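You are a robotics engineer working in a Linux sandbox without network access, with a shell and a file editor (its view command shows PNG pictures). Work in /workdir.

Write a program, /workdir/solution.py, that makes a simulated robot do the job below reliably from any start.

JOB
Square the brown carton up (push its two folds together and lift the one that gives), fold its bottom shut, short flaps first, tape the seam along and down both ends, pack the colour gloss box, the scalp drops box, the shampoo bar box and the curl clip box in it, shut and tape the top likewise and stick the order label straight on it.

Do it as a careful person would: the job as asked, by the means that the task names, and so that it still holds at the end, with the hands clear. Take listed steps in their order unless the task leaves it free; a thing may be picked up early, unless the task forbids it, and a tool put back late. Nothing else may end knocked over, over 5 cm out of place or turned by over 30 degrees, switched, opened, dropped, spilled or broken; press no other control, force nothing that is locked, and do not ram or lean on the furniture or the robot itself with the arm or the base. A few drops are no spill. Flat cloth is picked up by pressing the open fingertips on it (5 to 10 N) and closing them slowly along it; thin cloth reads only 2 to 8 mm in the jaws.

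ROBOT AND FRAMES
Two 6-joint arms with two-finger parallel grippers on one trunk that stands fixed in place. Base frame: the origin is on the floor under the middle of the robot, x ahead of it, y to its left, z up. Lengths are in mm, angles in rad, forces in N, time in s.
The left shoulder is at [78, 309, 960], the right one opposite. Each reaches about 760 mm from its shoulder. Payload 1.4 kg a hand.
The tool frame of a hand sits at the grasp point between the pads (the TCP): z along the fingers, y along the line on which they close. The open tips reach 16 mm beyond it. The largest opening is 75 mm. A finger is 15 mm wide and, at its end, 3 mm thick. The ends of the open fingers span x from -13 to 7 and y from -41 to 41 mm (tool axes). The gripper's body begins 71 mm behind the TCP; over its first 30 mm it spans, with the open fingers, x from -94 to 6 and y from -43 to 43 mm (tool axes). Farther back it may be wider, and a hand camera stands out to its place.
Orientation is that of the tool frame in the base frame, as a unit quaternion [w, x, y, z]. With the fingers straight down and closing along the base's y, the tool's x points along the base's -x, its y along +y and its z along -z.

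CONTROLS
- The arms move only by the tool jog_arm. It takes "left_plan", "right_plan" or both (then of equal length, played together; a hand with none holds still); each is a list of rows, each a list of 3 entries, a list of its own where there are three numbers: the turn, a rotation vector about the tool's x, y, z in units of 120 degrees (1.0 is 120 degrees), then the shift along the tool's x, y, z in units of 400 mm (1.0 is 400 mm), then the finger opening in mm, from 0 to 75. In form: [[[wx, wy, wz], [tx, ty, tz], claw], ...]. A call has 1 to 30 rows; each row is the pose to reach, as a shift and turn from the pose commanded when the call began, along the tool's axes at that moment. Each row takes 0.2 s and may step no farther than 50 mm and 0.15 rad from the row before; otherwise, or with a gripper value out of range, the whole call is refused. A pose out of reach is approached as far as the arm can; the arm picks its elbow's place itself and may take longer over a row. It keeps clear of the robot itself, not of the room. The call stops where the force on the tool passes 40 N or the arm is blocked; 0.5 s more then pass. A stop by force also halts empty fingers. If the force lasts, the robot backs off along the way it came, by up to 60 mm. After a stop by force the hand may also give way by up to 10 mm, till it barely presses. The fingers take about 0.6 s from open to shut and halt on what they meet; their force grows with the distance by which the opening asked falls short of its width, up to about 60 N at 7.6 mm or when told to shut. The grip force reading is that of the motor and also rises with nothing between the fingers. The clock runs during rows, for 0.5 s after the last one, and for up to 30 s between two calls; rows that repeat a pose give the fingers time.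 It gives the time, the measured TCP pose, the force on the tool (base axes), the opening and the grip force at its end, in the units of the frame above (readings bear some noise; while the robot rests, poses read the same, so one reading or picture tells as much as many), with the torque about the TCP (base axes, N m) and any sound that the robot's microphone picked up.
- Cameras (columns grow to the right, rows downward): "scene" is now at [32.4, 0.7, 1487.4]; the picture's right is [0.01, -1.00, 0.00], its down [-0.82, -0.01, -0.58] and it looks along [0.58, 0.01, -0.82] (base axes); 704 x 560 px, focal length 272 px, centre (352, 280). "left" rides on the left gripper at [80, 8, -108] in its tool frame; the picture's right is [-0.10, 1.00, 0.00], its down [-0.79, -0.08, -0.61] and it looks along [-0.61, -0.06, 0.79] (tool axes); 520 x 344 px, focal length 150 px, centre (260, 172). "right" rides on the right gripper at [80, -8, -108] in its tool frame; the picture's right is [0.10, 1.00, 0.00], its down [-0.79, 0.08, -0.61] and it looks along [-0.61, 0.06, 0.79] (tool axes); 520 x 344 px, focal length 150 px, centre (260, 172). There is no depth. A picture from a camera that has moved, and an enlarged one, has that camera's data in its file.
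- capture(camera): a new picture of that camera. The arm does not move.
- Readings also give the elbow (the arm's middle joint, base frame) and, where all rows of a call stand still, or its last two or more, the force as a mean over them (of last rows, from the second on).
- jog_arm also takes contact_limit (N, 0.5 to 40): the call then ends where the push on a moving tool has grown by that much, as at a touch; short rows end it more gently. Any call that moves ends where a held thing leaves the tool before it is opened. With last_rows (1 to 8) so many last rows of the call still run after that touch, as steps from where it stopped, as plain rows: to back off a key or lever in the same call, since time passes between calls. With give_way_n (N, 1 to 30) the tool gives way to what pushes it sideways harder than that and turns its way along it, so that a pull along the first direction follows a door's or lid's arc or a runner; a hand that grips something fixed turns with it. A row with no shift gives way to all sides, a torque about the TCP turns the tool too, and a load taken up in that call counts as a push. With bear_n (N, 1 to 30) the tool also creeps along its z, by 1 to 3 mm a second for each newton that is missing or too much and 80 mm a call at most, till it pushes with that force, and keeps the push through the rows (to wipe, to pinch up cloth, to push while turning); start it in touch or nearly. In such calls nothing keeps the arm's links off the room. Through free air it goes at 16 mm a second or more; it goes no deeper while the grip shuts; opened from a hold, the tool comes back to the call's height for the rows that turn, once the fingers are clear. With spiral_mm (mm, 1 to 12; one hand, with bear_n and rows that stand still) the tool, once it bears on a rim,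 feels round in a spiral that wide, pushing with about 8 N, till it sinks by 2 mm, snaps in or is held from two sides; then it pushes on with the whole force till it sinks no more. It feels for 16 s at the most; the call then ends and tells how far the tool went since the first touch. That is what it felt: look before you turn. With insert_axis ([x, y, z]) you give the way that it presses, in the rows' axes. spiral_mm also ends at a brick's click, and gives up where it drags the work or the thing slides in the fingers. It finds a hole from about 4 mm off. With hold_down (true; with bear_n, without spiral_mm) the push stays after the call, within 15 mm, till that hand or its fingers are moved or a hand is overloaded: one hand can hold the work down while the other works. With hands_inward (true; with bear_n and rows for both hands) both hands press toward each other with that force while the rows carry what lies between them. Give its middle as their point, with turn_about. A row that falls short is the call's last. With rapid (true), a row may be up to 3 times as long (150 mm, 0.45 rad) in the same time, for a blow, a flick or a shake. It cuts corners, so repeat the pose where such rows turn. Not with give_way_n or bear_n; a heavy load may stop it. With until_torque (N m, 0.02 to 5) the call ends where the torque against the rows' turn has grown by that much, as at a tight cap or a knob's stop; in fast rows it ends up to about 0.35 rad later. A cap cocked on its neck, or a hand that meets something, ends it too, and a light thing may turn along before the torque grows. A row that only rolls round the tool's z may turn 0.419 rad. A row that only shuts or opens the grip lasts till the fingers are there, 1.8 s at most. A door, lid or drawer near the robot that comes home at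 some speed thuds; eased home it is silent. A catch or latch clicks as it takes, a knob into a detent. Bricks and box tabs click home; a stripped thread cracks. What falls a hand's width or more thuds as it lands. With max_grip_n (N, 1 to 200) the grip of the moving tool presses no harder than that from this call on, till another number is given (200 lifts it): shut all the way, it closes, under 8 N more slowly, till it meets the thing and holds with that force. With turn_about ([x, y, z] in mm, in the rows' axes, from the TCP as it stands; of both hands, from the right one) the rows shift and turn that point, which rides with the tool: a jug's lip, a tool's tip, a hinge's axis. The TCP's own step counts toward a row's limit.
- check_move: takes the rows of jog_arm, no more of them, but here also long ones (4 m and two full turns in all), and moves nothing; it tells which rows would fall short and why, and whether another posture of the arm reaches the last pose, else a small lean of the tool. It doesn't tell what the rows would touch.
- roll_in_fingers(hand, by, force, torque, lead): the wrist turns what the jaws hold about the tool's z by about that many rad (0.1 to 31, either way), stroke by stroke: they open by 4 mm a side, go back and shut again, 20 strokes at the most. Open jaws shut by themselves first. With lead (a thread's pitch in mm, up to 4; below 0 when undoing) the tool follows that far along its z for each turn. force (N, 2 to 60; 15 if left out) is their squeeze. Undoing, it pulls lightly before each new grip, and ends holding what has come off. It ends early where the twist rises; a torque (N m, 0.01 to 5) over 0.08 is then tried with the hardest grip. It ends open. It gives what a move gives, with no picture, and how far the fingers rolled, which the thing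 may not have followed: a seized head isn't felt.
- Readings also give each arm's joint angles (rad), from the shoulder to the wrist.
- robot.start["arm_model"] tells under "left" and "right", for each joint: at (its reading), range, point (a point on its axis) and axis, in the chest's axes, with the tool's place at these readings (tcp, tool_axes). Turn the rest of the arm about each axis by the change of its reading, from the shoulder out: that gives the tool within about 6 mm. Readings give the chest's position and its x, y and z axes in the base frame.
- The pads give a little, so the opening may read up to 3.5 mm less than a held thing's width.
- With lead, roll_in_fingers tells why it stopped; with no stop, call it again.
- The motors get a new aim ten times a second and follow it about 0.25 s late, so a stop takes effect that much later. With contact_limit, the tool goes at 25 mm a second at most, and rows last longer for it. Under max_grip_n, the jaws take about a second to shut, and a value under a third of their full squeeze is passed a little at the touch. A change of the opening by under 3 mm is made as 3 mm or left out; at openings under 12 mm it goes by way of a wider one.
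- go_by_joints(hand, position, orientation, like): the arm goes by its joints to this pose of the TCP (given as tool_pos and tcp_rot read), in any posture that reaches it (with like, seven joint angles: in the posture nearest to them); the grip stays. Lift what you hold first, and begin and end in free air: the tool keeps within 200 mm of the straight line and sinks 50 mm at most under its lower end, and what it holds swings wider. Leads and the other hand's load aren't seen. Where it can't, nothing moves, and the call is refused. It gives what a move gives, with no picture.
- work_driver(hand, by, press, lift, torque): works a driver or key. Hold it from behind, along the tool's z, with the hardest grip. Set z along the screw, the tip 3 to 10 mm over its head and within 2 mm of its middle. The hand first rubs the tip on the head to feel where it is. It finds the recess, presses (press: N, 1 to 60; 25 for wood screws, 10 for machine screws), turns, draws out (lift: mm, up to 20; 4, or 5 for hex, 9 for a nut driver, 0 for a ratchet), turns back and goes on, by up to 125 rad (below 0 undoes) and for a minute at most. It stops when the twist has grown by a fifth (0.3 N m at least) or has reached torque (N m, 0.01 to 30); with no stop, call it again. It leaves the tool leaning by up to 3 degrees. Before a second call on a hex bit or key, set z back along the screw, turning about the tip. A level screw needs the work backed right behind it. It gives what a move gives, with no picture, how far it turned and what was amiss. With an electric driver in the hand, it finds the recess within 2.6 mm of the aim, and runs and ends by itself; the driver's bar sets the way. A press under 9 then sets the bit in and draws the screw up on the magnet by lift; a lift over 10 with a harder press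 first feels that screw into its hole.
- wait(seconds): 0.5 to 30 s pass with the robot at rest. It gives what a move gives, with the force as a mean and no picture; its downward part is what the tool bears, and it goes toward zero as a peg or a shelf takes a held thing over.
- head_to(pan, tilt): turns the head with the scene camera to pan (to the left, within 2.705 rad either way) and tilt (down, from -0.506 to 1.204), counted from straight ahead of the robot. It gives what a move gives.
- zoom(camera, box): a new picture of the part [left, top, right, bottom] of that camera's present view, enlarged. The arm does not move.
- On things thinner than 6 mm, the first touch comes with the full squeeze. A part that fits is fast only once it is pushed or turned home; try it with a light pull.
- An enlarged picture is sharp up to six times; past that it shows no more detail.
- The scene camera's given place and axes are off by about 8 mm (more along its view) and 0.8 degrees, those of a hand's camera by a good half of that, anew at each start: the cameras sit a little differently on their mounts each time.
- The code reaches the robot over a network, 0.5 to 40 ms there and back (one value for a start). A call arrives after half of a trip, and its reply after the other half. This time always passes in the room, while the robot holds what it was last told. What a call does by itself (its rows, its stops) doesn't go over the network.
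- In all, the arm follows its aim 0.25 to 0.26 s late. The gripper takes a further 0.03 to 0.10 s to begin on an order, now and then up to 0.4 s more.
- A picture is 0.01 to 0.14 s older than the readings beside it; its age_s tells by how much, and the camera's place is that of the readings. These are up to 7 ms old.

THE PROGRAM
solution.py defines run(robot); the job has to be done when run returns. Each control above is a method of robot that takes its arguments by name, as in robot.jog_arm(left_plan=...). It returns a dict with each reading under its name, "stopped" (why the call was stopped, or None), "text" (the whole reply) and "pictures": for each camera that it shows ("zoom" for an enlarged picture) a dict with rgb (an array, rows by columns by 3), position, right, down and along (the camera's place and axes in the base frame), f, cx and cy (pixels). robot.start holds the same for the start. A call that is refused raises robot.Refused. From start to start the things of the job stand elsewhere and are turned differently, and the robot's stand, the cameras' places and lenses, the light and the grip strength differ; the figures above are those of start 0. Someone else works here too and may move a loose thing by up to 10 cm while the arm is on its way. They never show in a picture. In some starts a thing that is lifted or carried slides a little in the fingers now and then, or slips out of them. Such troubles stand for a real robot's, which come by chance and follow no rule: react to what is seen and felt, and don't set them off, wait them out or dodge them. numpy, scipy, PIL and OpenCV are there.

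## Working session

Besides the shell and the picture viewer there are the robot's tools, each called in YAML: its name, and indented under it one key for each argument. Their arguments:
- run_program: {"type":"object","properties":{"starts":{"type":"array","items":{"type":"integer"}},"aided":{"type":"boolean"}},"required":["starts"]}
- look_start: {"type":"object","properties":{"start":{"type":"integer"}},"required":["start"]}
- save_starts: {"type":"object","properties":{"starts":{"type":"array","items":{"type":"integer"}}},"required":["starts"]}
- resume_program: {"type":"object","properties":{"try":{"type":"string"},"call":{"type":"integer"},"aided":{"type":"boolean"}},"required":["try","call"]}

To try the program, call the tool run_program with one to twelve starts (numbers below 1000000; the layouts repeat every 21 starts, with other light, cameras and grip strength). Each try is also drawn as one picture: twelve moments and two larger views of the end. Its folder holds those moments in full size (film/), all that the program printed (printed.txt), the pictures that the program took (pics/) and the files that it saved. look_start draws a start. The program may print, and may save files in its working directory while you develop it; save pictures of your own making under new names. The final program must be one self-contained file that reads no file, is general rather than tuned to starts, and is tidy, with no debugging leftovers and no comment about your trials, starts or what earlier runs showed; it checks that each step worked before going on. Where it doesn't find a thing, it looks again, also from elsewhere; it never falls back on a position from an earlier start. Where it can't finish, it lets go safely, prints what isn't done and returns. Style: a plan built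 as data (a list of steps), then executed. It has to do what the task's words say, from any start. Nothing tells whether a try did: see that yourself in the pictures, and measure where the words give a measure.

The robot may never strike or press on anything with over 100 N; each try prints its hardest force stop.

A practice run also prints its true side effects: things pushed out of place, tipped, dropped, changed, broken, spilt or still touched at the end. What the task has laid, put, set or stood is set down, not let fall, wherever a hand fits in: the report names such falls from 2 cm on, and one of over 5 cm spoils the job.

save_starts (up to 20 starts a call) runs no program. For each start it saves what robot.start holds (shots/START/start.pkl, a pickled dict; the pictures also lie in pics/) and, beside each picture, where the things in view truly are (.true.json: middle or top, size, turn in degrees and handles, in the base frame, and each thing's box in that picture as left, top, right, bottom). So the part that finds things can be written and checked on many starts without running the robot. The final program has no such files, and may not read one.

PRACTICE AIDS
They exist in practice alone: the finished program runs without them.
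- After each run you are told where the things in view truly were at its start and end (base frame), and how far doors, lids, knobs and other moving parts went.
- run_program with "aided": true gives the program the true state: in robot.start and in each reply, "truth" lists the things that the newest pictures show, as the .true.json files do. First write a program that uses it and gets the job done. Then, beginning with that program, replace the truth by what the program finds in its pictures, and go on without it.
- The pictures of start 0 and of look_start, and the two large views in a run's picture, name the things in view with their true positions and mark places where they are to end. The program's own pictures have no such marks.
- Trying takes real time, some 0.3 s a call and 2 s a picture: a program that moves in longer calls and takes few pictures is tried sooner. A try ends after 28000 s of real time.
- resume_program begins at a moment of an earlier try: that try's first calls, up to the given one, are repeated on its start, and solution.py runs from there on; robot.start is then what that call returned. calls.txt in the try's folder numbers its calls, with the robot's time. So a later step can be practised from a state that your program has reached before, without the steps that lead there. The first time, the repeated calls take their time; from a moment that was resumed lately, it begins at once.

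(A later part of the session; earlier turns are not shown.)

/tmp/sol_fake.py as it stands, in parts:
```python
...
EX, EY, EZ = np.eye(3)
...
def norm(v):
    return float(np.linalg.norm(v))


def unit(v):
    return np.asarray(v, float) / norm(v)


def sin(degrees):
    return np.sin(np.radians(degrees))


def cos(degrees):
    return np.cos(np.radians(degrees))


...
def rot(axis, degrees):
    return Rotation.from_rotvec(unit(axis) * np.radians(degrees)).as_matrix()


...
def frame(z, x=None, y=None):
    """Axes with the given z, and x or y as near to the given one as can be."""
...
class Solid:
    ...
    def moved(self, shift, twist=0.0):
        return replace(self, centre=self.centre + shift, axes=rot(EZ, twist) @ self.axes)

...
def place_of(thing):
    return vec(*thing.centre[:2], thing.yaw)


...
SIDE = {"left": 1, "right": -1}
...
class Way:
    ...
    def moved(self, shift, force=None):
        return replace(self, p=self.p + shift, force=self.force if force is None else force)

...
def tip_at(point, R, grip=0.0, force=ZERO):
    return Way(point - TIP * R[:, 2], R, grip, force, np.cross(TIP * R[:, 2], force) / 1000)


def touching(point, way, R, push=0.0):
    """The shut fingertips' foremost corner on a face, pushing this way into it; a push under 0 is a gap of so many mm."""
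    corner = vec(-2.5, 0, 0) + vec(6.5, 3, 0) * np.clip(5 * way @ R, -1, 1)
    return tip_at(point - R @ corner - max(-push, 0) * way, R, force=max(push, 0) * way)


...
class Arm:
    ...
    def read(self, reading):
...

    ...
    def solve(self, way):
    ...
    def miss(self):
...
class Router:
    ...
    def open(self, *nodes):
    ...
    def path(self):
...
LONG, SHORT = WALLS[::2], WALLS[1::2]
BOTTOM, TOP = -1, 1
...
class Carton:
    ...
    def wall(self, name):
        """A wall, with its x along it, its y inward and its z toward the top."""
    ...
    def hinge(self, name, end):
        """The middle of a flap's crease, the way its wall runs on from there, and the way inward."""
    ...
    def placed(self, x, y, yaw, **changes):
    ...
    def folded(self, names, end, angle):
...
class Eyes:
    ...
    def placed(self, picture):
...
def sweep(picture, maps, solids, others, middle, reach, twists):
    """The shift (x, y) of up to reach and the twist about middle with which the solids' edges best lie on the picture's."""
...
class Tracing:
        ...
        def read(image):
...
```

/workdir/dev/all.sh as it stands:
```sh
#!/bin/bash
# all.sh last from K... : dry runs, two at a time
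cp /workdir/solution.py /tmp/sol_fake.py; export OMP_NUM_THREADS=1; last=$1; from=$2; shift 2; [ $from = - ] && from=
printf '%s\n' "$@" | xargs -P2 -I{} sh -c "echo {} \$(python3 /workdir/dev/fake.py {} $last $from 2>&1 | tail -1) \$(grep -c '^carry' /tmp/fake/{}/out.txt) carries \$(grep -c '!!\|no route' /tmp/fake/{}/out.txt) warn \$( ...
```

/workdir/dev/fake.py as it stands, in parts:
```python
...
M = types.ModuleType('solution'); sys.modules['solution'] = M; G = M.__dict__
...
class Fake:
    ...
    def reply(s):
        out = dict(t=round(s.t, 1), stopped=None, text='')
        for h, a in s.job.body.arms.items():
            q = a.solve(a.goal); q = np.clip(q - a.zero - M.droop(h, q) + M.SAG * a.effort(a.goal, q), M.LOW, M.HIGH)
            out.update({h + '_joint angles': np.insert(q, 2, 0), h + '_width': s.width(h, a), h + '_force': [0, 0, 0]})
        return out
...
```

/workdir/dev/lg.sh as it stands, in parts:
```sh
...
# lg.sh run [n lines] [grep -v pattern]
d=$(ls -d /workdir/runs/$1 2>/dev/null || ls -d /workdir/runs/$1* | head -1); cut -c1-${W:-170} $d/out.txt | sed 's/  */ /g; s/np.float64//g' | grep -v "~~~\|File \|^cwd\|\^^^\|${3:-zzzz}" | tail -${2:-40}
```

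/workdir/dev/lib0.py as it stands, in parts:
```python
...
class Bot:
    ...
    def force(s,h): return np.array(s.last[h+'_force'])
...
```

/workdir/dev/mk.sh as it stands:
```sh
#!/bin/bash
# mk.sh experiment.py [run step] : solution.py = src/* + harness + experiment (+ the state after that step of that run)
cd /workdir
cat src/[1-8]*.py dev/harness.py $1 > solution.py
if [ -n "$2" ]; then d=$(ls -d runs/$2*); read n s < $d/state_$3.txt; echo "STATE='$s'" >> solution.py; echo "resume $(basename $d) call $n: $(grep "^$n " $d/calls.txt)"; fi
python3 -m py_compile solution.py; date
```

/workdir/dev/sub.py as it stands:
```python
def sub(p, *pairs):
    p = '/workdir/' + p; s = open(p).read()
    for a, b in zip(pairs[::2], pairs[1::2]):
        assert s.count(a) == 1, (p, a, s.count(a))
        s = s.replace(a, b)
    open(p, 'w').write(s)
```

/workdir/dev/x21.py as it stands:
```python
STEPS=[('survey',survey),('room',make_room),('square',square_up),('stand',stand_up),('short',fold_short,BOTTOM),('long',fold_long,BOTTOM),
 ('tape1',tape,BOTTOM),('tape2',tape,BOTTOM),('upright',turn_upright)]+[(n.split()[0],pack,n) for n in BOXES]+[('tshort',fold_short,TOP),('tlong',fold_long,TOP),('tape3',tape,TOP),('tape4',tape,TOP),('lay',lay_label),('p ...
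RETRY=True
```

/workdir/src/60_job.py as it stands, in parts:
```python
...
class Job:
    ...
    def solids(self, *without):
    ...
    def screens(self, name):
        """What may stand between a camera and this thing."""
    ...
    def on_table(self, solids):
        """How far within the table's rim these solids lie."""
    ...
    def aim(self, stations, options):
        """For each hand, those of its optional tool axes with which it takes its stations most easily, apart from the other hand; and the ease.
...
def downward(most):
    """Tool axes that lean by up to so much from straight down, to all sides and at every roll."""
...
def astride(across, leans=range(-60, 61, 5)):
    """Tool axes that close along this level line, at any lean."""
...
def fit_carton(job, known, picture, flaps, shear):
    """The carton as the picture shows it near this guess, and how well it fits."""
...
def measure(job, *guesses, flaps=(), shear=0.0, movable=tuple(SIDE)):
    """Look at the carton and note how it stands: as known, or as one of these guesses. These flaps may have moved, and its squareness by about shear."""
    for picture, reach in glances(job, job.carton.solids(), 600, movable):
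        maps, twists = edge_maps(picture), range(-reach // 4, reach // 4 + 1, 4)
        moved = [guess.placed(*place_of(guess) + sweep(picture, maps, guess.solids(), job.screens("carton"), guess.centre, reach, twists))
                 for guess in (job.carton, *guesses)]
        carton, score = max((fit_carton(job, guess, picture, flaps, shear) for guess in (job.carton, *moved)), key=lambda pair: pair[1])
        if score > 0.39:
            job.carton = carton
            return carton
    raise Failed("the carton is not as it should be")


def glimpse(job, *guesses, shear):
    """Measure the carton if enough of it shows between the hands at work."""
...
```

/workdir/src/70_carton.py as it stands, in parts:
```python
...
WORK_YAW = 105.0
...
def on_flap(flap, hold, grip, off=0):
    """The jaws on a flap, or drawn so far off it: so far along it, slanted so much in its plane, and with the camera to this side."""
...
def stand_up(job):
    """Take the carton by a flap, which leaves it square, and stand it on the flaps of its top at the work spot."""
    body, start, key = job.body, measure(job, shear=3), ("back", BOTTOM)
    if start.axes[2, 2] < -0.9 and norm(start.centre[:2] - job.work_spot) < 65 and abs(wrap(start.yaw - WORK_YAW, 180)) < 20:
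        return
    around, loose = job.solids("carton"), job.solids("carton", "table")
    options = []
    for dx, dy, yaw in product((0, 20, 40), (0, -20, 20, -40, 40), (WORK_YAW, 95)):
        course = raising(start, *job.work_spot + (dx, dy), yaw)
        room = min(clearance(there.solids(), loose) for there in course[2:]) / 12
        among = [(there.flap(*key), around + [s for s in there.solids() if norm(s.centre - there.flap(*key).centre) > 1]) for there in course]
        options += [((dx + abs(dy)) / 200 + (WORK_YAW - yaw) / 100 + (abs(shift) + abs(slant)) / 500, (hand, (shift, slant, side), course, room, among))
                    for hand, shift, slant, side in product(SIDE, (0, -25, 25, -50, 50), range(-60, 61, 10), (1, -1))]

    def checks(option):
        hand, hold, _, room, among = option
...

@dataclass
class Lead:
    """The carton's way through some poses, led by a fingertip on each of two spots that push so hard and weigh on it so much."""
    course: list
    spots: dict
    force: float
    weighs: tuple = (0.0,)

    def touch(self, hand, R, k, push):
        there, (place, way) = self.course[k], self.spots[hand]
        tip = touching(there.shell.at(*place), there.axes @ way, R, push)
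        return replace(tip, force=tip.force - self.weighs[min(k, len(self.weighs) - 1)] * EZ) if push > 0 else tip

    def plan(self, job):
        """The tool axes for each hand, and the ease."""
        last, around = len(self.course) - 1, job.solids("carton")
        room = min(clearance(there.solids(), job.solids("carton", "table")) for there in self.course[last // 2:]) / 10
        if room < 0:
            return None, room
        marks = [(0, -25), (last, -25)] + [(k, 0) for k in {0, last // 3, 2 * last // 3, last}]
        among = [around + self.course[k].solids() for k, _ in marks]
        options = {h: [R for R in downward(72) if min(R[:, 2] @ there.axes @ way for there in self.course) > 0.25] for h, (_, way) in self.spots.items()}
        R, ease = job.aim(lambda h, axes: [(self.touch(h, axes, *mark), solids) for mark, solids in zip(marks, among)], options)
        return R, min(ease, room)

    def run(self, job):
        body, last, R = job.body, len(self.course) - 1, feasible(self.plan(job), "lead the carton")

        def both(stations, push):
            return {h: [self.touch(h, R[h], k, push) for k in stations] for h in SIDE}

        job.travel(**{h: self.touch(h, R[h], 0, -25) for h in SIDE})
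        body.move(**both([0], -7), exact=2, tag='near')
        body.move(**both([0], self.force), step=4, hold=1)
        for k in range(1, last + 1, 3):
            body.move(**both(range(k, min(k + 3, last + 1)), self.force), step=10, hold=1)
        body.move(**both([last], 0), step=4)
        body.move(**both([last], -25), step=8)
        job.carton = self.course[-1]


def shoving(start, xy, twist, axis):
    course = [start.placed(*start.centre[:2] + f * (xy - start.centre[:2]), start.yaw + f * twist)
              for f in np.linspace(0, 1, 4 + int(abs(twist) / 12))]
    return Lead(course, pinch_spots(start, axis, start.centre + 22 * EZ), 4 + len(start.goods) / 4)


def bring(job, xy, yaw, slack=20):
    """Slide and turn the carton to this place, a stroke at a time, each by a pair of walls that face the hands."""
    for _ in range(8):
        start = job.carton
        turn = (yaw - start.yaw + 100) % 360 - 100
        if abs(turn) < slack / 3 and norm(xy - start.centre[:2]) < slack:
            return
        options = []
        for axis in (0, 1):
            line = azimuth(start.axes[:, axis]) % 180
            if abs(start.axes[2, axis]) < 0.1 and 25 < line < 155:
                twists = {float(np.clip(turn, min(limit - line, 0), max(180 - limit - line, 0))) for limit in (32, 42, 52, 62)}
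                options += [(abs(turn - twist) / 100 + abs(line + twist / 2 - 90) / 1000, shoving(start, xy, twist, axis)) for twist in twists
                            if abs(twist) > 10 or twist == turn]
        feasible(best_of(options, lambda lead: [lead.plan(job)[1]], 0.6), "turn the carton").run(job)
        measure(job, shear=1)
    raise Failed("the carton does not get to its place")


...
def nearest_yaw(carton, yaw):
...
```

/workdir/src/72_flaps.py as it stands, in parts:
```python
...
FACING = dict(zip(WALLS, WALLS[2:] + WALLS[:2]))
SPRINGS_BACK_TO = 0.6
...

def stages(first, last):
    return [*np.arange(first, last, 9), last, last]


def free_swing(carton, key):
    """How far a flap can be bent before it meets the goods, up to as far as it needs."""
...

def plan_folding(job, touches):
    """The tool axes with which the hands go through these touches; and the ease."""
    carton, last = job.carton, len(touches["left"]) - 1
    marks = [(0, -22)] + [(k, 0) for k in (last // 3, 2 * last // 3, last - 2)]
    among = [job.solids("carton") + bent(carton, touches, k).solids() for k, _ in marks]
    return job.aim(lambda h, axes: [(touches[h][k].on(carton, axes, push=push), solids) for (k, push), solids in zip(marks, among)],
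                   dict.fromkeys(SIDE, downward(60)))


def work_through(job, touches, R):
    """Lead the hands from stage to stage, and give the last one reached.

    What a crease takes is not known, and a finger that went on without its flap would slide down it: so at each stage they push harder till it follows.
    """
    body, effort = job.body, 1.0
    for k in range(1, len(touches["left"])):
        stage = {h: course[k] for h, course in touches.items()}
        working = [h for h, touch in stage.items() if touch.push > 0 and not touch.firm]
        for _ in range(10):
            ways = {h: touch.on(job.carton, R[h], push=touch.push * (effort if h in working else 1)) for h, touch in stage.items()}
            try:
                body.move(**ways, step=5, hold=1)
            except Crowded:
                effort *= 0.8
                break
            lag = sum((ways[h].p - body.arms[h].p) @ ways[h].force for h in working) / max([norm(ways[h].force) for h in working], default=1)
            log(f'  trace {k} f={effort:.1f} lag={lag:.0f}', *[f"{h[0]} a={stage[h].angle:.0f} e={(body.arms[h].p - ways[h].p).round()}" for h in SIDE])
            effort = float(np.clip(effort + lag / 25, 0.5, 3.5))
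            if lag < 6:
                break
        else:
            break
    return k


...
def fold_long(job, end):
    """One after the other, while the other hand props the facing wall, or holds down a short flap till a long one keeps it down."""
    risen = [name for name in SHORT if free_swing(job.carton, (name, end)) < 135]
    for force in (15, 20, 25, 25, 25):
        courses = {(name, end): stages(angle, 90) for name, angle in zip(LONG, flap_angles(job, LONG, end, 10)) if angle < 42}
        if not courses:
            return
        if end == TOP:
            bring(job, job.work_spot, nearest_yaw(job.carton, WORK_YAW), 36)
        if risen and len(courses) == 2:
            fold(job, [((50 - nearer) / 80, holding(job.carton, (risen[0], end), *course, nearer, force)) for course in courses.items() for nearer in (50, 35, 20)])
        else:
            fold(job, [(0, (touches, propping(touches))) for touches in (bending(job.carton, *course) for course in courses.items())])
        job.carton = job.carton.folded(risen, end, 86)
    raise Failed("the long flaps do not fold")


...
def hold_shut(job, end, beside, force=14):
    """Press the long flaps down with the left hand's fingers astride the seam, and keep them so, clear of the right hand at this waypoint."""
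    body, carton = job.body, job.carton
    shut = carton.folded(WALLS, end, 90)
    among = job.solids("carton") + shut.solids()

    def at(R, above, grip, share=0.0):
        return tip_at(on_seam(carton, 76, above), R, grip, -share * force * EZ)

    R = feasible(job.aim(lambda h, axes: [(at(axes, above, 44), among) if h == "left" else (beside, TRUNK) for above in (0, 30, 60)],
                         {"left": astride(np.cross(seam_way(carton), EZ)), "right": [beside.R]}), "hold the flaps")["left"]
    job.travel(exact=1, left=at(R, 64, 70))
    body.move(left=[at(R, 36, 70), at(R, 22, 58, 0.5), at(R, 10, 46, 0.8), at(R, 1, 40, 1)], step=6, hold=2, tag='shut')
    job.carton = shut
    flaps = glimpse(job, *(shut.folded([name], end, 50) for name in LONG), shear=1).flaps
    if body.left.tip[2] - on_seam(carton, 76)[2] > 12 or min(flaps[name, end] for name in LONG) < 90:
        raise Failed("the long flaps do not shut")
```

```bash
cd /workdir && python3 - <<'E'
import sys; sys.path.insert(0,'dev')
from sub import sub
sub('src/60_job.py',
'''        moved = [guess.placed(*place_of(guess) + sweep(picture, maps, guess.solids(), job.screens("carton"), guess.centre, reach, twists))
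                 for guess in (job.carton, *guesses)]
        carton, score = max((fit_carton(job, guess, picture, flaps, shear) for guess in (job.carton, *moved)), key=lambda pair: pair[1])
''','''        fits = [fit_carton(job, job.carton, picture, flaps, shear)]
        for guess in (job.carton, *guesses):
            shift = sweep(picture, maps, guess.solids(), job.screens("carton"), guess.centre, reach, twists)
            carton, score = fit_carton(job, guess.placed(*place_of(guess) + shift), picture, flaps, shear)
            fits.append((carton, score - norm(shift[:2]) / 4000 - 0.02 * (guess is not job.carton)))
        carton, score = max(fits, key=lambda pair: pair[1])
''',
'''These flaps may have moved, and its squareness by about shear."""''','''These flaps may have moved, and its squareness by about shear.

    The farther a fit is from what is known, the better it has to be.
    """''')
sub('src/70_carton.py',
'''def shoving(start, xy, twist, axis):
    course = [start.placed(*start.centre[:2] + f * (xy - start.centre[:2]), start.yaw + f * twist)
              for f in np.linspace(0, 1, 4 + int(abs(twist) / 12))]
''','''def shoving(start, xy, twist, axis, lift):
    course = [start.placed(*start.centre[:2] + f * (xy - start.centre[:2]), start.yaw + f * twist)
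              for f in np.linspace(0, 1, 4 + int(abs(twist) / 12))]
    course[1:-1] = [replace(there, centre=there.centre + lift * EZ) for there in course[1:-1]]
''',
'''each by a pair of walls that face the hands."""''','''each by a pair of walls that face the hands.

    Where it stands well over the table's edge, on which it could catch, it is lifted a little.
    """''',
"        options = []\n        for axis in (0, 1):","        options, lift = [], 9 * (job.on_table(start.solids()) < -35)\n        for axis in (0, 1):",
"shoving(start, xy, twist, axis)) for twist in twists\n                            if abs","shoving(start, xy, twist, axis, lift))\n                            for twist in twists if abs")
s=open('src/72_flaps.py').read()
a=s.index('@dataclass\nclass Touch'); b=s.index('def stages')
s=s[:a]+'''@dataclass
class Touch:
    """Fingertips on the outer face of a flap at some angle, so far from its crease and from its middle; a radius under 0 is on the wall.

    They push so hard, dipping by so much from square to the face, and brace so hard along the crease; a push under 0 is a gap of so many mm.
    A firm touch presses the flap on the goods and is not to move it. A forked one has the jaws open along the crease,
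    which keeps the wall from turning, and leans the hand outward until it has to dive into the carton.
    """
    key: tuple
    angle: float
    push: float
    radius: float
    aside: float = 0.0
    firm: bool = False
    dip: float = 0.0
    brace: float = 0.0
    forked: bool = False

    def on(self, carton, R, **changes):
        touch, (_, on, inward) = replace(self, **changes), carton.hinge(*self.key)
        crease = carton.wall(self.key[0]).axes[:, 0]
        square, way = (cos(angle) * inward - sin(angle) * on for angle in (touch.angle, touch.angle + self.dip))
        R = rot(np.cross(inward, on), self.forked * np.interp(touch.angle, (100, 132), (16, 0))) @ R
        tip = touching(carton.on_flap(*self.key, touch.angle, self.radius) + self.aside * crease, square, R, touch.push).tip
        return tip_at(tip, R, 38.0 * self.forked, (touch.push * way + self.brace * crease) * (touch.push > 0))


def bending(carton, key, angles, aside=0.0):
    """The touches that bend a flap on from where it rests through these angles, or till it lies on the goods.

    A long flap is pushed somewhat downward from the start, or the carton would tip over.
    """
    rest, limit, short = carton.flaps[key], free_swing(carton, key), key[0] in SHORT
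    return [Touch(key, max(angle, rest), 4 * np.clip((angle - rest) / 14, 0, 1), 52, aside, dip=0 if short else np.clip(34 - angle, 0, 16), forked=short)
            if angle <= limit else Touch(key, limit, 10, 52, firm=True, forked=short) for angle in angles]


def propping(touches):
    """The touches on the facing wall that take up the level push of these."""
    return [Touch((FACING[touch.key[0]], touch.key[1]), 0, max(touch.push * cos(touch.angle), 0.5), -12) for touch in touches]


def holding(carton, short, long, angles, nearer, force):
    """Both hands' touches where one first presses a short flap down on the goods, out of the way of the long flap that the other then bends.

    That one pushes so much nearer to it than the middle, or the carton would turn about the pressing finger.
    """
    pressed, turned_down = carton.wall(short[0]).axes, carton.wall(long[0]).axes
    touches = bending(carton, long, angles, -nearer * np.sign(pressed[:, 1] @ turned_down[:, 0]))
    swing, side = free_swing(carton, short), np.sign(turned_down[:, 1] @ pressed[:, 0])
    presses = [Touch(short, angle, push, 45, 30 * side, True, min(98 - angle, 0))
               for angle, push in zip(np.linspace(SPRINGS_BACK_TO * swing - 6, swing + 6, 6), (0, 1, 3, 4, 8, force))]
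    braces = [replace(presses[-1], brace=-1.2 * side * touch.push * cos(touch.angle)) for touch in touches]
    return [replace(touches[0], push=-7)] * len(presses) + touches, presses + braces


'''+s[b:]
open('src/72_flaps.py','w').write(s)
sub('src/72_flaps.py',
"(last // 3, 2 * last // 3, last - 2)]","(last // 3, last // 2, 2 * last // 3, last - 2)]",
'''    return job.aim(lambda h, axes: [(touches[h][k].on(carton, axes, push=push), solids) for (k, push), solids in zip(marks, among)],
                   dict.fromkeys(SIDE, downward(60)))
''','''    options = {h: astride(carton.wall(first.key[0]).axes[:, 0], range(-40, 41, 4)) if first.forked else downward(60) for h, (first, *_) in touches.items()}
    return job.aim(lambda h, axes: [(touches[h][k].on(carton, axes, push=push), solids) for (k, push), solids in zip(marks, among)], options)
''',
'''            if lag < 6:
                break
        else:
            break
    return k
''','''            if lag < 6:
                break
        if lag > 12 or max(arm.miss()[0] for arm in body.arms.values()) > 36:
            break
    return k
''',
"    body, effort = job.body, 1.0\n","    body, effort, lag = job.body, 1.0, 0.0\n",
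"for force in (15, 20, 25, 25, 25):","for force in (20, 25, 25, 25, 25):",
'''        if end == TOP:
            bring(job, job.work_spot, nearest_yaw(job.carton, WORK_YAW), 36)
''','''        bring(job, job.work_spot, nearest_yaw(job.carton, WORK_YAW), 36)
''',
'''    flaps = glimpse(job, *(shut.folded([name], end, 50) for name in LONG), shear=1).flaps
''','''    untaped = not any((name, end) in job.taped for name in SHORT)
    flaps = glimpse(job, *(shut.folded([name], end, 50) for name in LONG if untaped), shear=1).flaps
''')
E
sed -n '/^def work_through/,/^def fold(/p' src/72_flaps.py
```

```text
def work_through(job, touches, R):
    """Lead the hands from stage to stage, and give the last one reached.

    What a crease takes is not known, and a finger that went on without its flap would slide down it: so at each stage they push harder till it follows.
    """
    body, effort, lag = job.body, 1.0, 0.0
    for k in range(1, len(touches["left"])):
        stage = {h: course[k] for h, course in touches.items()}
        working = [h for h, touch in stage.items() if touch.push > 0 and not touch.firm]
        for _ in range(10):
            ways = {h: touch.on(job.carton, R[h], push=touch.push * (effort if h in working else 1)) for h, touch in stage.items()}
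            try:
                body.move(**ways, step=5, hold=1)
            except Crowded:
                effort *= 0.8
                break
            lag = sum((ways[h].p - body.arms[h].p) @ ways[h].force for h in working) / max([norm(ways[h].force) for h in working], default=1)
            log(f'  trace {k} f={effort:.1f} lag={lag:.0f}', *[f"{h[0]} a={stage[h].angle:.0f} e={(body.arms[h].p - ways[h].p).round()}" for h in SIDE])
            effort = float(np.clip(effort + lag / 25, 0.5, 3.5))
            if lag < 6:
                break
        if lag > 12 or max(arm.miss()[0] for arm in body.arms.values()) > 36:
            break
    return k


def fold(job, pairs):
```

```bash
cd /workdir && dev/mk.sh dev/x21.py; time dev/all.sh - - 3 10; for k in 3 10; do grep -B1 "^fold" /tmp/fake/$k/out.txt | sed 's/np.float64//g' | cut -c1-170; done
```

```text
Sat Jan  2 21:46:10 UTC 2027
3 failed in square 2 carries 0 warn == room done #36 t=63.0 cpu=3.8 solution.Failed: the carton does not open
10 failed in square 3 carries 0 warn == room done #54 t=93.2 cpu=10.4 solution.Failed: the carton does not open
real	0m18.382s
user	0m23.101s
sys	0m0.116s
```

```bash
cd /workdir && python3 - <<'E'
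import sys; sys.path.insert(0,'dev')
from sub import sub
sub('dev/fake.py',"q = a.solve(a.goal); q","q = a.solve(a.goal.moved(-8 * M.unit(a.goal.force)) if h == 'right' and a.goal.force[1] > 1.5 and s.job.carton.angle < 12 and s.job.body.left.goal.force[2] < -10 else a.goal); q")
E
time dev/all.sh - - 3 10; for k in 3 10; do grep -B1 "^fold" /tmp/fake/$k/out.txt | sed 's/np.float64//g' | cut -c1-170; done
```

```text
3 8 carries 4 warn == gunback done #730 t=1524.1 cpu=0.3
10 9 carries 5 warn == gunback done #777 t=1612.2 cpu=0.2
aim 0.26 [('l', (0.41), [0.11, -0.46, -0.88], [-0.2, 0.86, -0.47]), ('r', 0.26, [0.0, 0.0, -1.0], [-0.22, 0.97, 0.0])]
fold {'left': (('left', -1), 0.0), 'right': (('right', -1), 0.0)}
--
aim 0.73 [('l', (0.73), [0.72, -0.49, -0.5], [-0.13, 0.61, -0.78]), ('r', (0.86), [0.41, -0.0, -0.91], [-0.46, 0.87, -0.2])]
fold {'left': (('front', -1), 0.0), 'right': (('back', -1), 0.0)}
--
aim 0.75 [('l', (0.75), [0.54, -0.68, -0.5], [0.24, 0.69, -0.68]), ('r', (0.83), [0.16, 0.13, -0.98], [-0.5, 0.86, 0.04])]
fold {'left': (('front', -1), 0.0), 'right': (('back', -1), 0.0)}
--
aim 0.64 [('l', (0.68), [0.12, -0.39, -0.91], [-0.27, 0.87, -0.41]), ('r', 0.64, [-0.04, 0.13, -0.99], [-0.29, 0.95, 0.14])]
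fold {'left': (('right', 1), 0.0), 'right': (('left', 1), 0.0)}
--
aim 0.5 [('l', (0.79), [0.72, -0.49, -0.5], [0.69, 0.62, 0.38]), ('r', (0.5), [0.04, 0.2, -0.98], [0.5, -0.85, -0.16])]
fold {'left': (('front', 1), (50.0)), 'right': (('left', 1), (30.0))}
--
aim 1.0 [('l', 1.0, [0.72, -0.49, -0.5], [-0.45, 0.22, -0.86]), ('r', 1.0, [0.2, 0.35, -0.91], [-0.83, -0.44, -0.35])]
fold {'left': (('front', 1), 0.0), 'right': (('back', 1), 0.0)}
aim 0.41 [('l', (0.41), [0.11, -0.46, -0.88], [-0.2, 0.86, -0.47]), ('r', (0.42), [-0.02, 0.07, -1.0], [-0.22, 0.97, 0.07])]
fold {'left': (('left', -1), 0.0), 'right': (('right', -1), 0.0)}
--
aim 0.68 [('l', (0.73), [0.72, -0.49, -0.5], [-0.13, 0.61, -0.78]), ('r', (0.86), [0.41, -0.0, -0.91], [-0.46, 0.87, -0.2])]
fold {'left': (('front', -1), 0.0), 'right': (('back', -1), 0.0)}
--
aim 0.95 [('l', 1.0, [0.72, -0.49, -0.5], [-0.66, -0.23, -0.72]), ('r', 1.0, [0.0, 0.41, -0.91], [-1.0, 0.0, -0.0])]
fold {'left': (('front', -1), 0.0), 'right': (('back', -1), 0.0)}
--
aim 0.76 [('l', (0.95), [0.1, -0.33, -0.94], [-0.27, 0.9, -0.34]), ('r', 0.86, [-0.08, 0.26, -0.96], [-0.28, 0.92, 0.28])]
fold {'left': (('right', 1), 0.0), 'right': (('left', 1), 0.0)}
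--
aim 0.43 [('l', (0.76), [0.37, -0.64, -0.67], [0.87, 0.5, -0.0]), ('r', (0.43), [0.2, 0.35, -0.91], [-0.46, -0.79, -0.41])]
fold {'left': (('front', 1), (50.0)), 'right': (('left', 1), (30.0))}
--
aim 0.79 [('l', 1.0, [0.57, -0.48, -0.67], [-0.26, 0.67, -0.7]), ('r', 1.0, [0.2, 0.35, -0.91], [0.04, -0.94, -0.35])]
fold {'left': (('front', 1), 0.0), 'right': (('back', 1), 0.0)}
real	2m36.886s
user	4m45.455s
sys	0m0.222s
```

```bash
cd /workdir && python3 - <<'E'
import sys; sys.path.insert(0,'dev')
from sub import sub
sub('src/72_flaps.py',
"38.0 * self.forked,","self.forked * np.interp(touch.angle, (30, 60), (38, 0)),",
'''    A firm touch presses the flap on the goods and is not to move it. A forked one has the jaws open along the crease,
    which keeps the wall from turning, and leans the hand outward until it has to dive into the carton.
''','''    A firm touch presses the flap on the goods and is not to move it. A forked one begins with the jaws open along the crease,
    which keeps the carton square, and leans the hand outward until it has to dive into the carton.
''',
'''    options = {h: astride(carton.wall(first.key[0]).axes[:, 0], range(-40, 41, 4)) if first.forked else downward(60) for h, (first, *_) in touches.items()}
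''','''    options = {h: forks(carton.hinge(*first.key)[2]) if first.forked else downward(60) for h, (first, *_) in touches.items()}
''',
'''def plan_folding(job, touches):''','''def forks(inward):
    """Tool axes with which both open fingertips lie on a flap that has begun to bend this way."""
    return [frame(np.tan(np.radians(lean)) * inward + np.tan(np.radians(tilt)) * np.cross(inward, EZ) - EZ, x=side * (inward - EZ / 5))
            for lean, tilt, side in product(range(8, 33, 4), range(-24, 25, 6), (1, -1))]


def plan_folding(job, touches):''')
E
dev/mk.sh dev/x21.py; time dev/all.sh short stand 3 10; for k in 3 10; do grep -B1 "^fold" /tmp/fake/$k/out.txt | sed 's/np.float64//g' | cut -c1-170; done
```

```text
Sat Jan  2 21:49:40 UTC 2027
10 0 carries 0 warn == short done #130 t=50.2 cpu=2.0
3 0 carries 0 warn == short done #100 t=49.8 cpu=2.1
aim 0.67 [('l', (0.68), [0.09, -0.4, -0.91], [-0.21, 0.89, -0.41]), ('r', 0.67, [0.05, 0.22, -0.97], [0.26, -0.94, -0.2])]
fold {'left': (('left', -1), 0.0), 'right': (('right', -1), 0.0)}
aim 0.34 [('l', (0.95), [0.08, -0.33, -0.94], [-0.21, 0.92, -0.34]), ('r', 0.34, [-0.03, 0.14, -0.99], [0.22, -0.96, -0.14])]
fold {'left': (('left', -1), 0.0), 'right': (('right', -1), 0.0)}
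real	0m2.556s
user	0m4.823s
sys	0m0.110s
```

```bash
cd /workdir && ls src dev && wc -l src/*.py && cat dev/mk.sh && cat dev/all.sh && cat dev/x21.py
```

```text
dev:
all.sh
cal.py
cal12.pkl
cal2.py
cal3.py
cal4.py
cal5.py
cal6.py
cal7.py
cases.py
core.py
cset.py
data.py
design.py
e1.py
e10.py
e11.py
e12.py
e13.py
e13b.py
e14.py
e2.py
e3.py
e4.py
e5.py
e6.py
e7.py
e8.py
e9.py
fake.py
fit.py
harness.py
ik.py
imp.py
kin.py
last.sh
lay.py
layouts.py
lg.sh
lib0.py
mk.sh
mont.py
reach.py
reach2.py
replay.py
resurvey.py
sub.py
sum.sh
vis.py
x0.py
x1.py
x10.py
x11.py
x12.py
x13.py
x14.py
x15.py
x16.py
x17.py
x18.py
x19.py
x2.py
x20.py
x21.py
x22.py
x23.py
x24.py
x3.py
x4.py
x5.py
x6.py
x7.py
x8.py
x9.py
xlabel.py
xlay.py
xp.py

src:
10_geometry.py
20_arms.py
30_things.py
40_eyes.py
45_fit.py
60_job.py
62_survey.py
64_carry.py
70_carton.py
72_flaps.py
74_tape.py
76_pack.py
78_label.py
80_plan.py
   191 src/10_geometry.py
   476 src/20_arms.py
    94 src/30_things.py
   208 src/40_eyes.py
   250 src/45_fit.py
   240 src/60_job.py
    71 src/62_survey.py
   268 src/64_carry.py
   294 src/70_carton.py
   206 src/72_flaps.py
   119 src/74_tape.py
    32 src/76_pack.py
   141 src/78_label.py
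    79 src/80_plan.py
  2669 total
#!/bin/bash
# mk.sh experiment.py [run step] : solution.py = src/* + harness + experiment (+ the state after that step of that run)
cd /workdir
cat src/[1-8]*.py dev/harness.py $1 > solution.py
if [ -n "$2" ]; then d=$(ls -d runs/$2*); read n s < $d/state_$3.txt; echo "STATE='$s'" >> solution.py; echo "resume $(basename $d) call $n: $(grep "^$n " $d/calls.txt)"; fi
python3 -m py_compile solution.py; date
#!/bin/bash
# all.sh last from K... : dry runs, two at a time
cp /workdir/solution.py /tmp/sol_fake.py; export OMP_NUM_THREADS=1; last=$1; from=$2; shift 2; [ $from = - ] && from=
printf '%s\n' "$@" | xargs -P2 -I{} sh -c "echo {} \$(python3 /workdir/dev/fake.py {} $last $from 2>&1 | tail -1) \$(grep -c '^carry' /tmp/fake/{}/out.txt) carries \$(grep -c '!!\|no route' /tmp/fake/{}/out.txt) warn \$(grep '^==' /tmp/fake/{}/out.txt | tail -1) \$(grep 'Failed:\|Error' /tmp/fake/{}/out.txt | tail -1)"
STEPS=[('survey',survey),('room',make_room),('square',square_up),('stand',stand_up),('short',fold_short,BOTTOM),('long',fold_long,BOTTOM),
 ('tape1',tape,BOTTOM),('tape2',tape,BOTTOM),('upright',turn_upright)]+[(n.split()[0],pack,n) for n in BOXES]+[('tshort',fold_short,TOP),('tlong',fold_long,TOP),('tape3',tape,TOP),('tape4',tape,TOP),('lay',lay_label),('press',press_label),('gunback',return_gun)]
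RETRY=True
```

```bash
cd /workdir && cat dev/harness.py && cat src/80_plan.py
```

```text
# ================================================================ development harness
import pickle, base64, time, traceback, json
np.set_printoptions(precision=1, suppress=True, linewidth=200)


def log(*a):
    with open('out.txt', 'a') as f: print(*a, file=f)


class Proxy:
    def __init__(self, robot, n=0):
        self.r, self.n, self.start, self.Refused = robot, n, robot.start, robot.Refused
        self.truth = robot.start.get('truth'); self.read = {k: list(map(float, np.atleast_1d(v))) for k, v in robot.start.items() if k.startswith(('left_', 'right_'))}
    def __getattr__(self, name):
        f = getattr(self.r, name)
        def call(**k):
            self.n += 1
            out = f(**k)
            if 'left_tool_pos' in out: self.read = {k: list(map(float, np.atleast_1d(v))) for k, v in out.items() if k.startswith(('left_', 'right_'))}
            if name in ('capture', 'zoom'):
                self.truth = out.get('truth')
                with open('truth.jsonl', 'a') as g: g.write(json.dumps(dict(n=self.n, call=name, args=k, read=self.read, truth=self.truth)) + '\n')
            if out.get('stopped'): log('  STOP', self.n, out['stopped'])
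            for line in out.get('text', '').split('\n'):
                if name != 'check_move' and any(w in line for w in ('leant', 'would meet', 'thud', 'click', 'crack', 'sound')): log('  TEXT', self.n, line[:200])
            return out
        return call
    def __reduce__(self): return (dict, ())


_move = Body.move
def move(self, left=None, right=None, tag='', **k):
    for h, ws in (('left', left), ('right', right)):
        if ws is not None:
            last = self.arms[h].goal; m = 9
            for w in ws if isinstance(ws, list) else [ws]:
                last = w.after(last); m = min(m, self.arms[h].margin(last))
            if m < 0.04: log('  !! reach', tag, h, round(m, 2))
    ok = _move(self, left, right, **k)
    if tag:
        for h, ws in (('left', left), ('right', right)):
            a = self.arms[h]
            if ws is not None: log(f"  {tag} #{self.robot.n} t={self.last['t']} {h[0]} tip={a.tip} e={a.p - a.goal.p} re={np.degrees(rotvec(a.R @ a.goal.R.T))} w={a.width}")
    for h, ws in (('left', left), ('right', right)):
        a = self.arms[h]
        if ws is not None and not a.goal.force.any() and a.miss()[0] > (4.5 if k.get('exact') else 22):
            log(f"  ?? {tag} #{self.robot.n} {h[0]} e={a.p - a.goal.p} p={a.p} q={a.q.round(2).tolist()} dq={np.degrees(a.solve(a.goal) - a.q)} cmd={np.degrees(a.command - a.reading)} apart={apart(*[b.spheres(b.q, b.goal.grip) for b in self.arms.values()]):.0f} trunk={gaps(a.spheres(a.q, a.goal.grip), TRUNK).min():.0f}")
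    return ok
Body.move = move


_nodes = Router.nodes
def nodes(self):
    out = _nodes(self)
    if out is None: log('  no route', self.arm.hand, [(int(g.argmin()), round(float(g.min()))) for _, g in self.ends], len(self.retreats(self.start)), len(self.retreats(self.end)), self.start.round(2).tolist(), self.end.round(2).tolist())
    return out
Router.nodes = nodes


def project(pic, X):
    d = np.asarray(X, float) - pic["position"]
    z = d @ pic["along"]
    return np.stack([pic["cx"] + pic["f"] * (d @ pic["right"]) / z, pic["cy"] + pic["f"] * (d @ pic["down"]) / z], -1)


def peek(job, X, size, cam='scene'):
    """zoom picture round X"""
    robot = job.body.robot
    if cam != 'scene' or getattr(job, '_scene', None) is None:
        base = robot.capture(camera=cam)['pictures'][cam]
        base = dict(base, shape=base['rgb'].shape, rgb=None)
        if cam == 'scene': job._scene = base
    else: base = job._scene
    u, v = project(base, X); H, W = base['shape'][:2]
    w = min(W, size * base['f'] / ((np.array(X) - base['position']) @ base['along'])); h = w * H / W
    u = np.clip(u, w / 2, W - w / 2); v = np.clip(v, h / 2, H - h / 2)
    return robot.zoom(camera=cam, box=[int(u - w / 2), int(v - h / 2), int(u + w / 2), int(v + h / 2)])['pictures']['zoom']


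def true_carton(truth, prior):
    T = {t['name'].replace('brown carton', '').strip(): t for t in truth if t['name'].startswith('brown carton')}
    c = replace(prior, flaps=dict(prior.flaps))
    for w in ('right', 'left', 'back'):
        if w + ' wall' in T: c.angle = T[w + ' wall']['now'] if w != 'back' else 180 - T['back wall']['now']
    for (w, e) in c.flaps:
        k = f"{w} {'top' if e > 0 else 'bottom'} flap"
        if k in T: c.flaps[w, e] = T[k]['now']
    def at(x): return replace(c, centre=c.centre + x[:3], axes=Rotation.from_rotvec(x[3:] / 100).as_matrix() @ c.axes)
    def res(x):
        m = at(x); r = [x * 0.01]
        for w in WALLS:
            k = '' if w == 'front' else w + ' wall'
            if k in T: r.append(m.wall(w).centre - T[k]['centre'])
            for e in (-1, 1):
                k = f"{w} {'top' if e > 0 else 'bottom'} flap"
                if k in T: r.append(m.hinge(w, e)[0] - T[k]['pivot'])
        return np.concatenate(r)
    s = optimize.least_squares(res, np.zeros(6))
    return at(s.x), float(np.abs(s.fun).max()), T


def brief(c):
    return f"{c.centre} psi={c.yaw:.1f} ang={c.angle:.1f} " + ' '.join(f"{w[0]}{'bt'[e > 0]}={a:.0f}" for (w, e), a in c.flaps.items() if abs(a) > 2)


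def see(job, tag='', size=620, snap=True):
    if snap: peek(job, job.carton.centre, size)
    if not job.body.robot.truth: return
    c, err, T = true_carton(job.body.robot.truth, job.carton)
    up = c.axes[:, np.argmax(np.abs(c.axes[2]))]; up = up * np.sign(up[2])
    log(f"  TRUE {tag} #{job.body.robot.n} {c.centre} psi={c.yaw:.1f} ang={c.angle:.1f} " + ' '.join(f"{k[0]}{k.split()[1][0]}={t['now']:.0f}" for k, t in T.items() if 'flap' in k and abs(t['now']) > 2) + f" up={(up[:2]*57.3)} n={len(T)}")


_fit_carton = fit_carton
SCORES = []
def fit_carton(job, *a, **k):
    c, score = _fit_carton(job, *a, **k); SCORES.append(round(score, 2))
    return c, score


_measure = measure
def measure(job, *a, **k):
    was = job.carton; SCORES.clear()
    try: c = _measure(job, *a, **k)
    except Failed: log('  unseen', SCORES); see(job, snap=False); raise
    log(f"  seen #{job.body.robot.n} {brief(c)} s={SCORES} moved={c.centre[:2] - was.centre[:2]} {wrap(c.yaw - was.yaw):.1f}")
    see(job, snap=False)
    return c


def seat_truth(job, seat):
    t = truth_of(job, job.held.name)
    if t: log('      true', t, 'est', job.body.arms[job.held.hand].tool.bears(seat).centre, 'was', job.body.arms[job.held.hand].tool.bears(job.held.seat).centre)


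def truth_of(job, name):
    t = [t for t in job.body.robot.truth or [] if t['name'] == {GUN: 'red tape gun'}.get(name, name)]
    return t and (t[0]['centre'], t[0]['yaw'], t[0]['tilt'])


def recorded(name):
    f = globals()[name]
    def g(job, *a, **k):
        if isinstance(job.body.robot.r, object) and hasattr(job.body.robot.r, 'zoom'):
            last = job.body.last; job.body.last = {k: v for k, v in last.items() if k not in ('pictures', 'truth', 'arm_model', 'text')}
            with open('cases.txt', 'a') as out: out.write(base64.b64encode(pickle.dumps((name, job.body.robot.n, freeze((job, a, k))))).decode() + '\n')
            job.body.last = last
        return f(job, *a, **k)
    globals()[name] = g


for _name in ('measure', 'find', 'seen_from', 'reseat'): recorded(_name)


def run(robot):
    g = globals()
    first = 0
    log('cwd', __import__('os').getcwd(), sorted(robot.start)[:30])
    if g.get('STATE'):
        first, n, job = pickle.loads(base64.b64decode(STATE))
        job = thaw(job); job.body.robot = Proxy(robot, n)
    else:
        job = Job(Proxy(robot))
    names = [s[0] for s in STEPS]
    if isinstance(first, str): first = names.index(first) + 1
    for name, step, *args in STEPS[first:]:
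        t0 = time.process_time()
        try:
            if not g.get('RETRY'): step(job, *args)
            elif not attempt(job, Step(name, step, tuple(args))): print('failed in', name); return
        except Exception:
            log(traceback.format_exc()[-700:]); print('failed in', name); return
        log(f"== {name} done #{job.body.robot.n} t={job.body.last['t']} cpu={time.process_time() - t0:.1f}")
        job.body.last = {k: v for k, v in job.body.last.items() if k not in ('pictures', 'truth', 'arm_model')}
        with open(f'state_{name}.txt', 'w') as f:
            f.write(f"{job.body.robot.n} " + base64.b64encode(pickle.dumps((name, job.body.robot.n, freeze(job)))).decode())


def freeze(o):
    if isinstance(o, Proxy): return None
    if isinstance(o, Eyes): return ('__obj__', 'Eyes', freeze(dict(mounts=o.mounts, whole={k: replace(p, rgb=p.rgb.shape, hidden=None) for k, p in o.whole.items()})))
    if isinstance(o, np.ndarray): return ('__array__', o.tolist(), o.shape, str(o.dtype))
    if isinstance(o, dict): return {k: freeze(v) for k, v in o.items()}
    if isinstance(o, list): return [freeze(v) for v in o]
    if isinstance(o, tuple): return tuple(freeze(v) for v in o)
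    if isinstance(o, np.generic): return o.item()
    if isinstance(o, type({}.keys())): return list(o)
    if type(o).__name__ in globals() and hasattr(o, '__dict__'): return ('__obj__', type(o).__name__, freeze(vars(o)))
    return o


def thaw(o):
    if isinstance(o, tuple) and o and isinstance(o[0], str) and o[0] == '__array__': return np.array(o[1], o[3]).reshape(o[2])
    if isinstance(o, tuple) and o and isinstance(o[0], str) and o[0] == '__obj__':
        x = object.__new__(globals()[o[1]]); x.__dict__.update(thaw(o[2]))
        if isinstance(x, Picture): x.rgb = np.zeros(x.rgb, np.uint8)
        if isinstance(x, Job) and hasattr(x, 'eyes'): x.eyes.body = x.body
        if isinstance(x, Body): x.left, x.right = x.arms['left'], x.arms['right']
        return x
    if isinstance(o, dict): return {k: thaw(v) for k, v in o.items()}
    if isinstance(o, list): return [thaw(v) for v in o]
    if isinstance(o, tuple): return tuple(thaw(v) for v in o)
    return o





# ---------------------------------------------------------------- the plan

ATTEMPTS = 4


@dataclass
class Step:
    what: str
    do: callable
    args: tuple = ()


PLAN = [Step("look the table over", survey),
        Step("make room for the carton", make_room),
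        Step("square the carton up", square_up),
        Step("fold the bottom's short flaps", fold_short, (BOTTOM,)),
        Step("fold the bottom's long flaps", fold_long, (BOTTOM,)),
        Step("tape the bottom over one end", tape, (BOTTOM,)),
        Step("tape the bottom over the other end", tape, (BOTTOM,)),
        Step("turn the carton upright", turn_upright),
        *(Step(f"pack the {name}", pack, (name,)) for name in BOXES),
        Step("fold the top's short flaps", fold_short, (TOP,)),
        Step("fold the top's long flaps", fold_long, (TOP,)),
        Step("tape the top over one end", tape, (TOP,)),
        Step("tape the top over the other end", tape, (TOP,)),
        Step("lay the label on the carton", lay_label),
        Step("press the label down", press_label),
        Step("put the tape gun back", return_gun)]


def let_go(job, for_good):
    """After a mishap: stop pushing, let go of what should not be held, put back what is, and take the hands away.

    The label, which would stick wherever it is put, stays in the hand while there is another try.
    """
    body = job.body
    for hand in SIDE:
        body.halt(hand)
    if job.slipped():
        note_fall(job)
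    body.move(**{h: Way(grip=min(arm.width + 30, OPEN) if job.idle(h) and not arm.goal.grip and arm.width > 1 else None) for h, arm in body.arms.items()},
              hold=3)
    for hand in SIDE:
        with suppress(Crowded):
            body.back_off(hand, job.solids())
    with suppress(Failed):
        job.park(*filter(job.idle, SIDE))
    if job.held and (job.held.name != LABEL or for_good):
        put_back(job)
    job.park(*filter(job.idle, SIDE))


def attempt(job, step):
    """Whether the step was done; after a mishap it is begun again from a new look."""
    for k in range(1, ATTEMPTS + 1):
        try:
            step.do(job, *step.args)
            return True
        except (Failed, job.body.robot.Refused) as mishap:
            print(f"{step.what}: {mishap}")
            log('MISHAP', step.what, mishap, '#', job.body.robot.n)
        for _ in range(3):
            with suppress(Failed, job.body.robot.Refused):
                let_go(job, k == ATTEMPTS)
                break
        else:
            break
    return False


def run(robot):
    job = Job(robot)
    for k, step in enumerate(PLAN):
        if not attempt(job, step):
            print("Not done: " + "; ".join(left.what for left in PLAN[k:]) + ".")
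            return
    print("The carton is packed, taped and labelled.")
```

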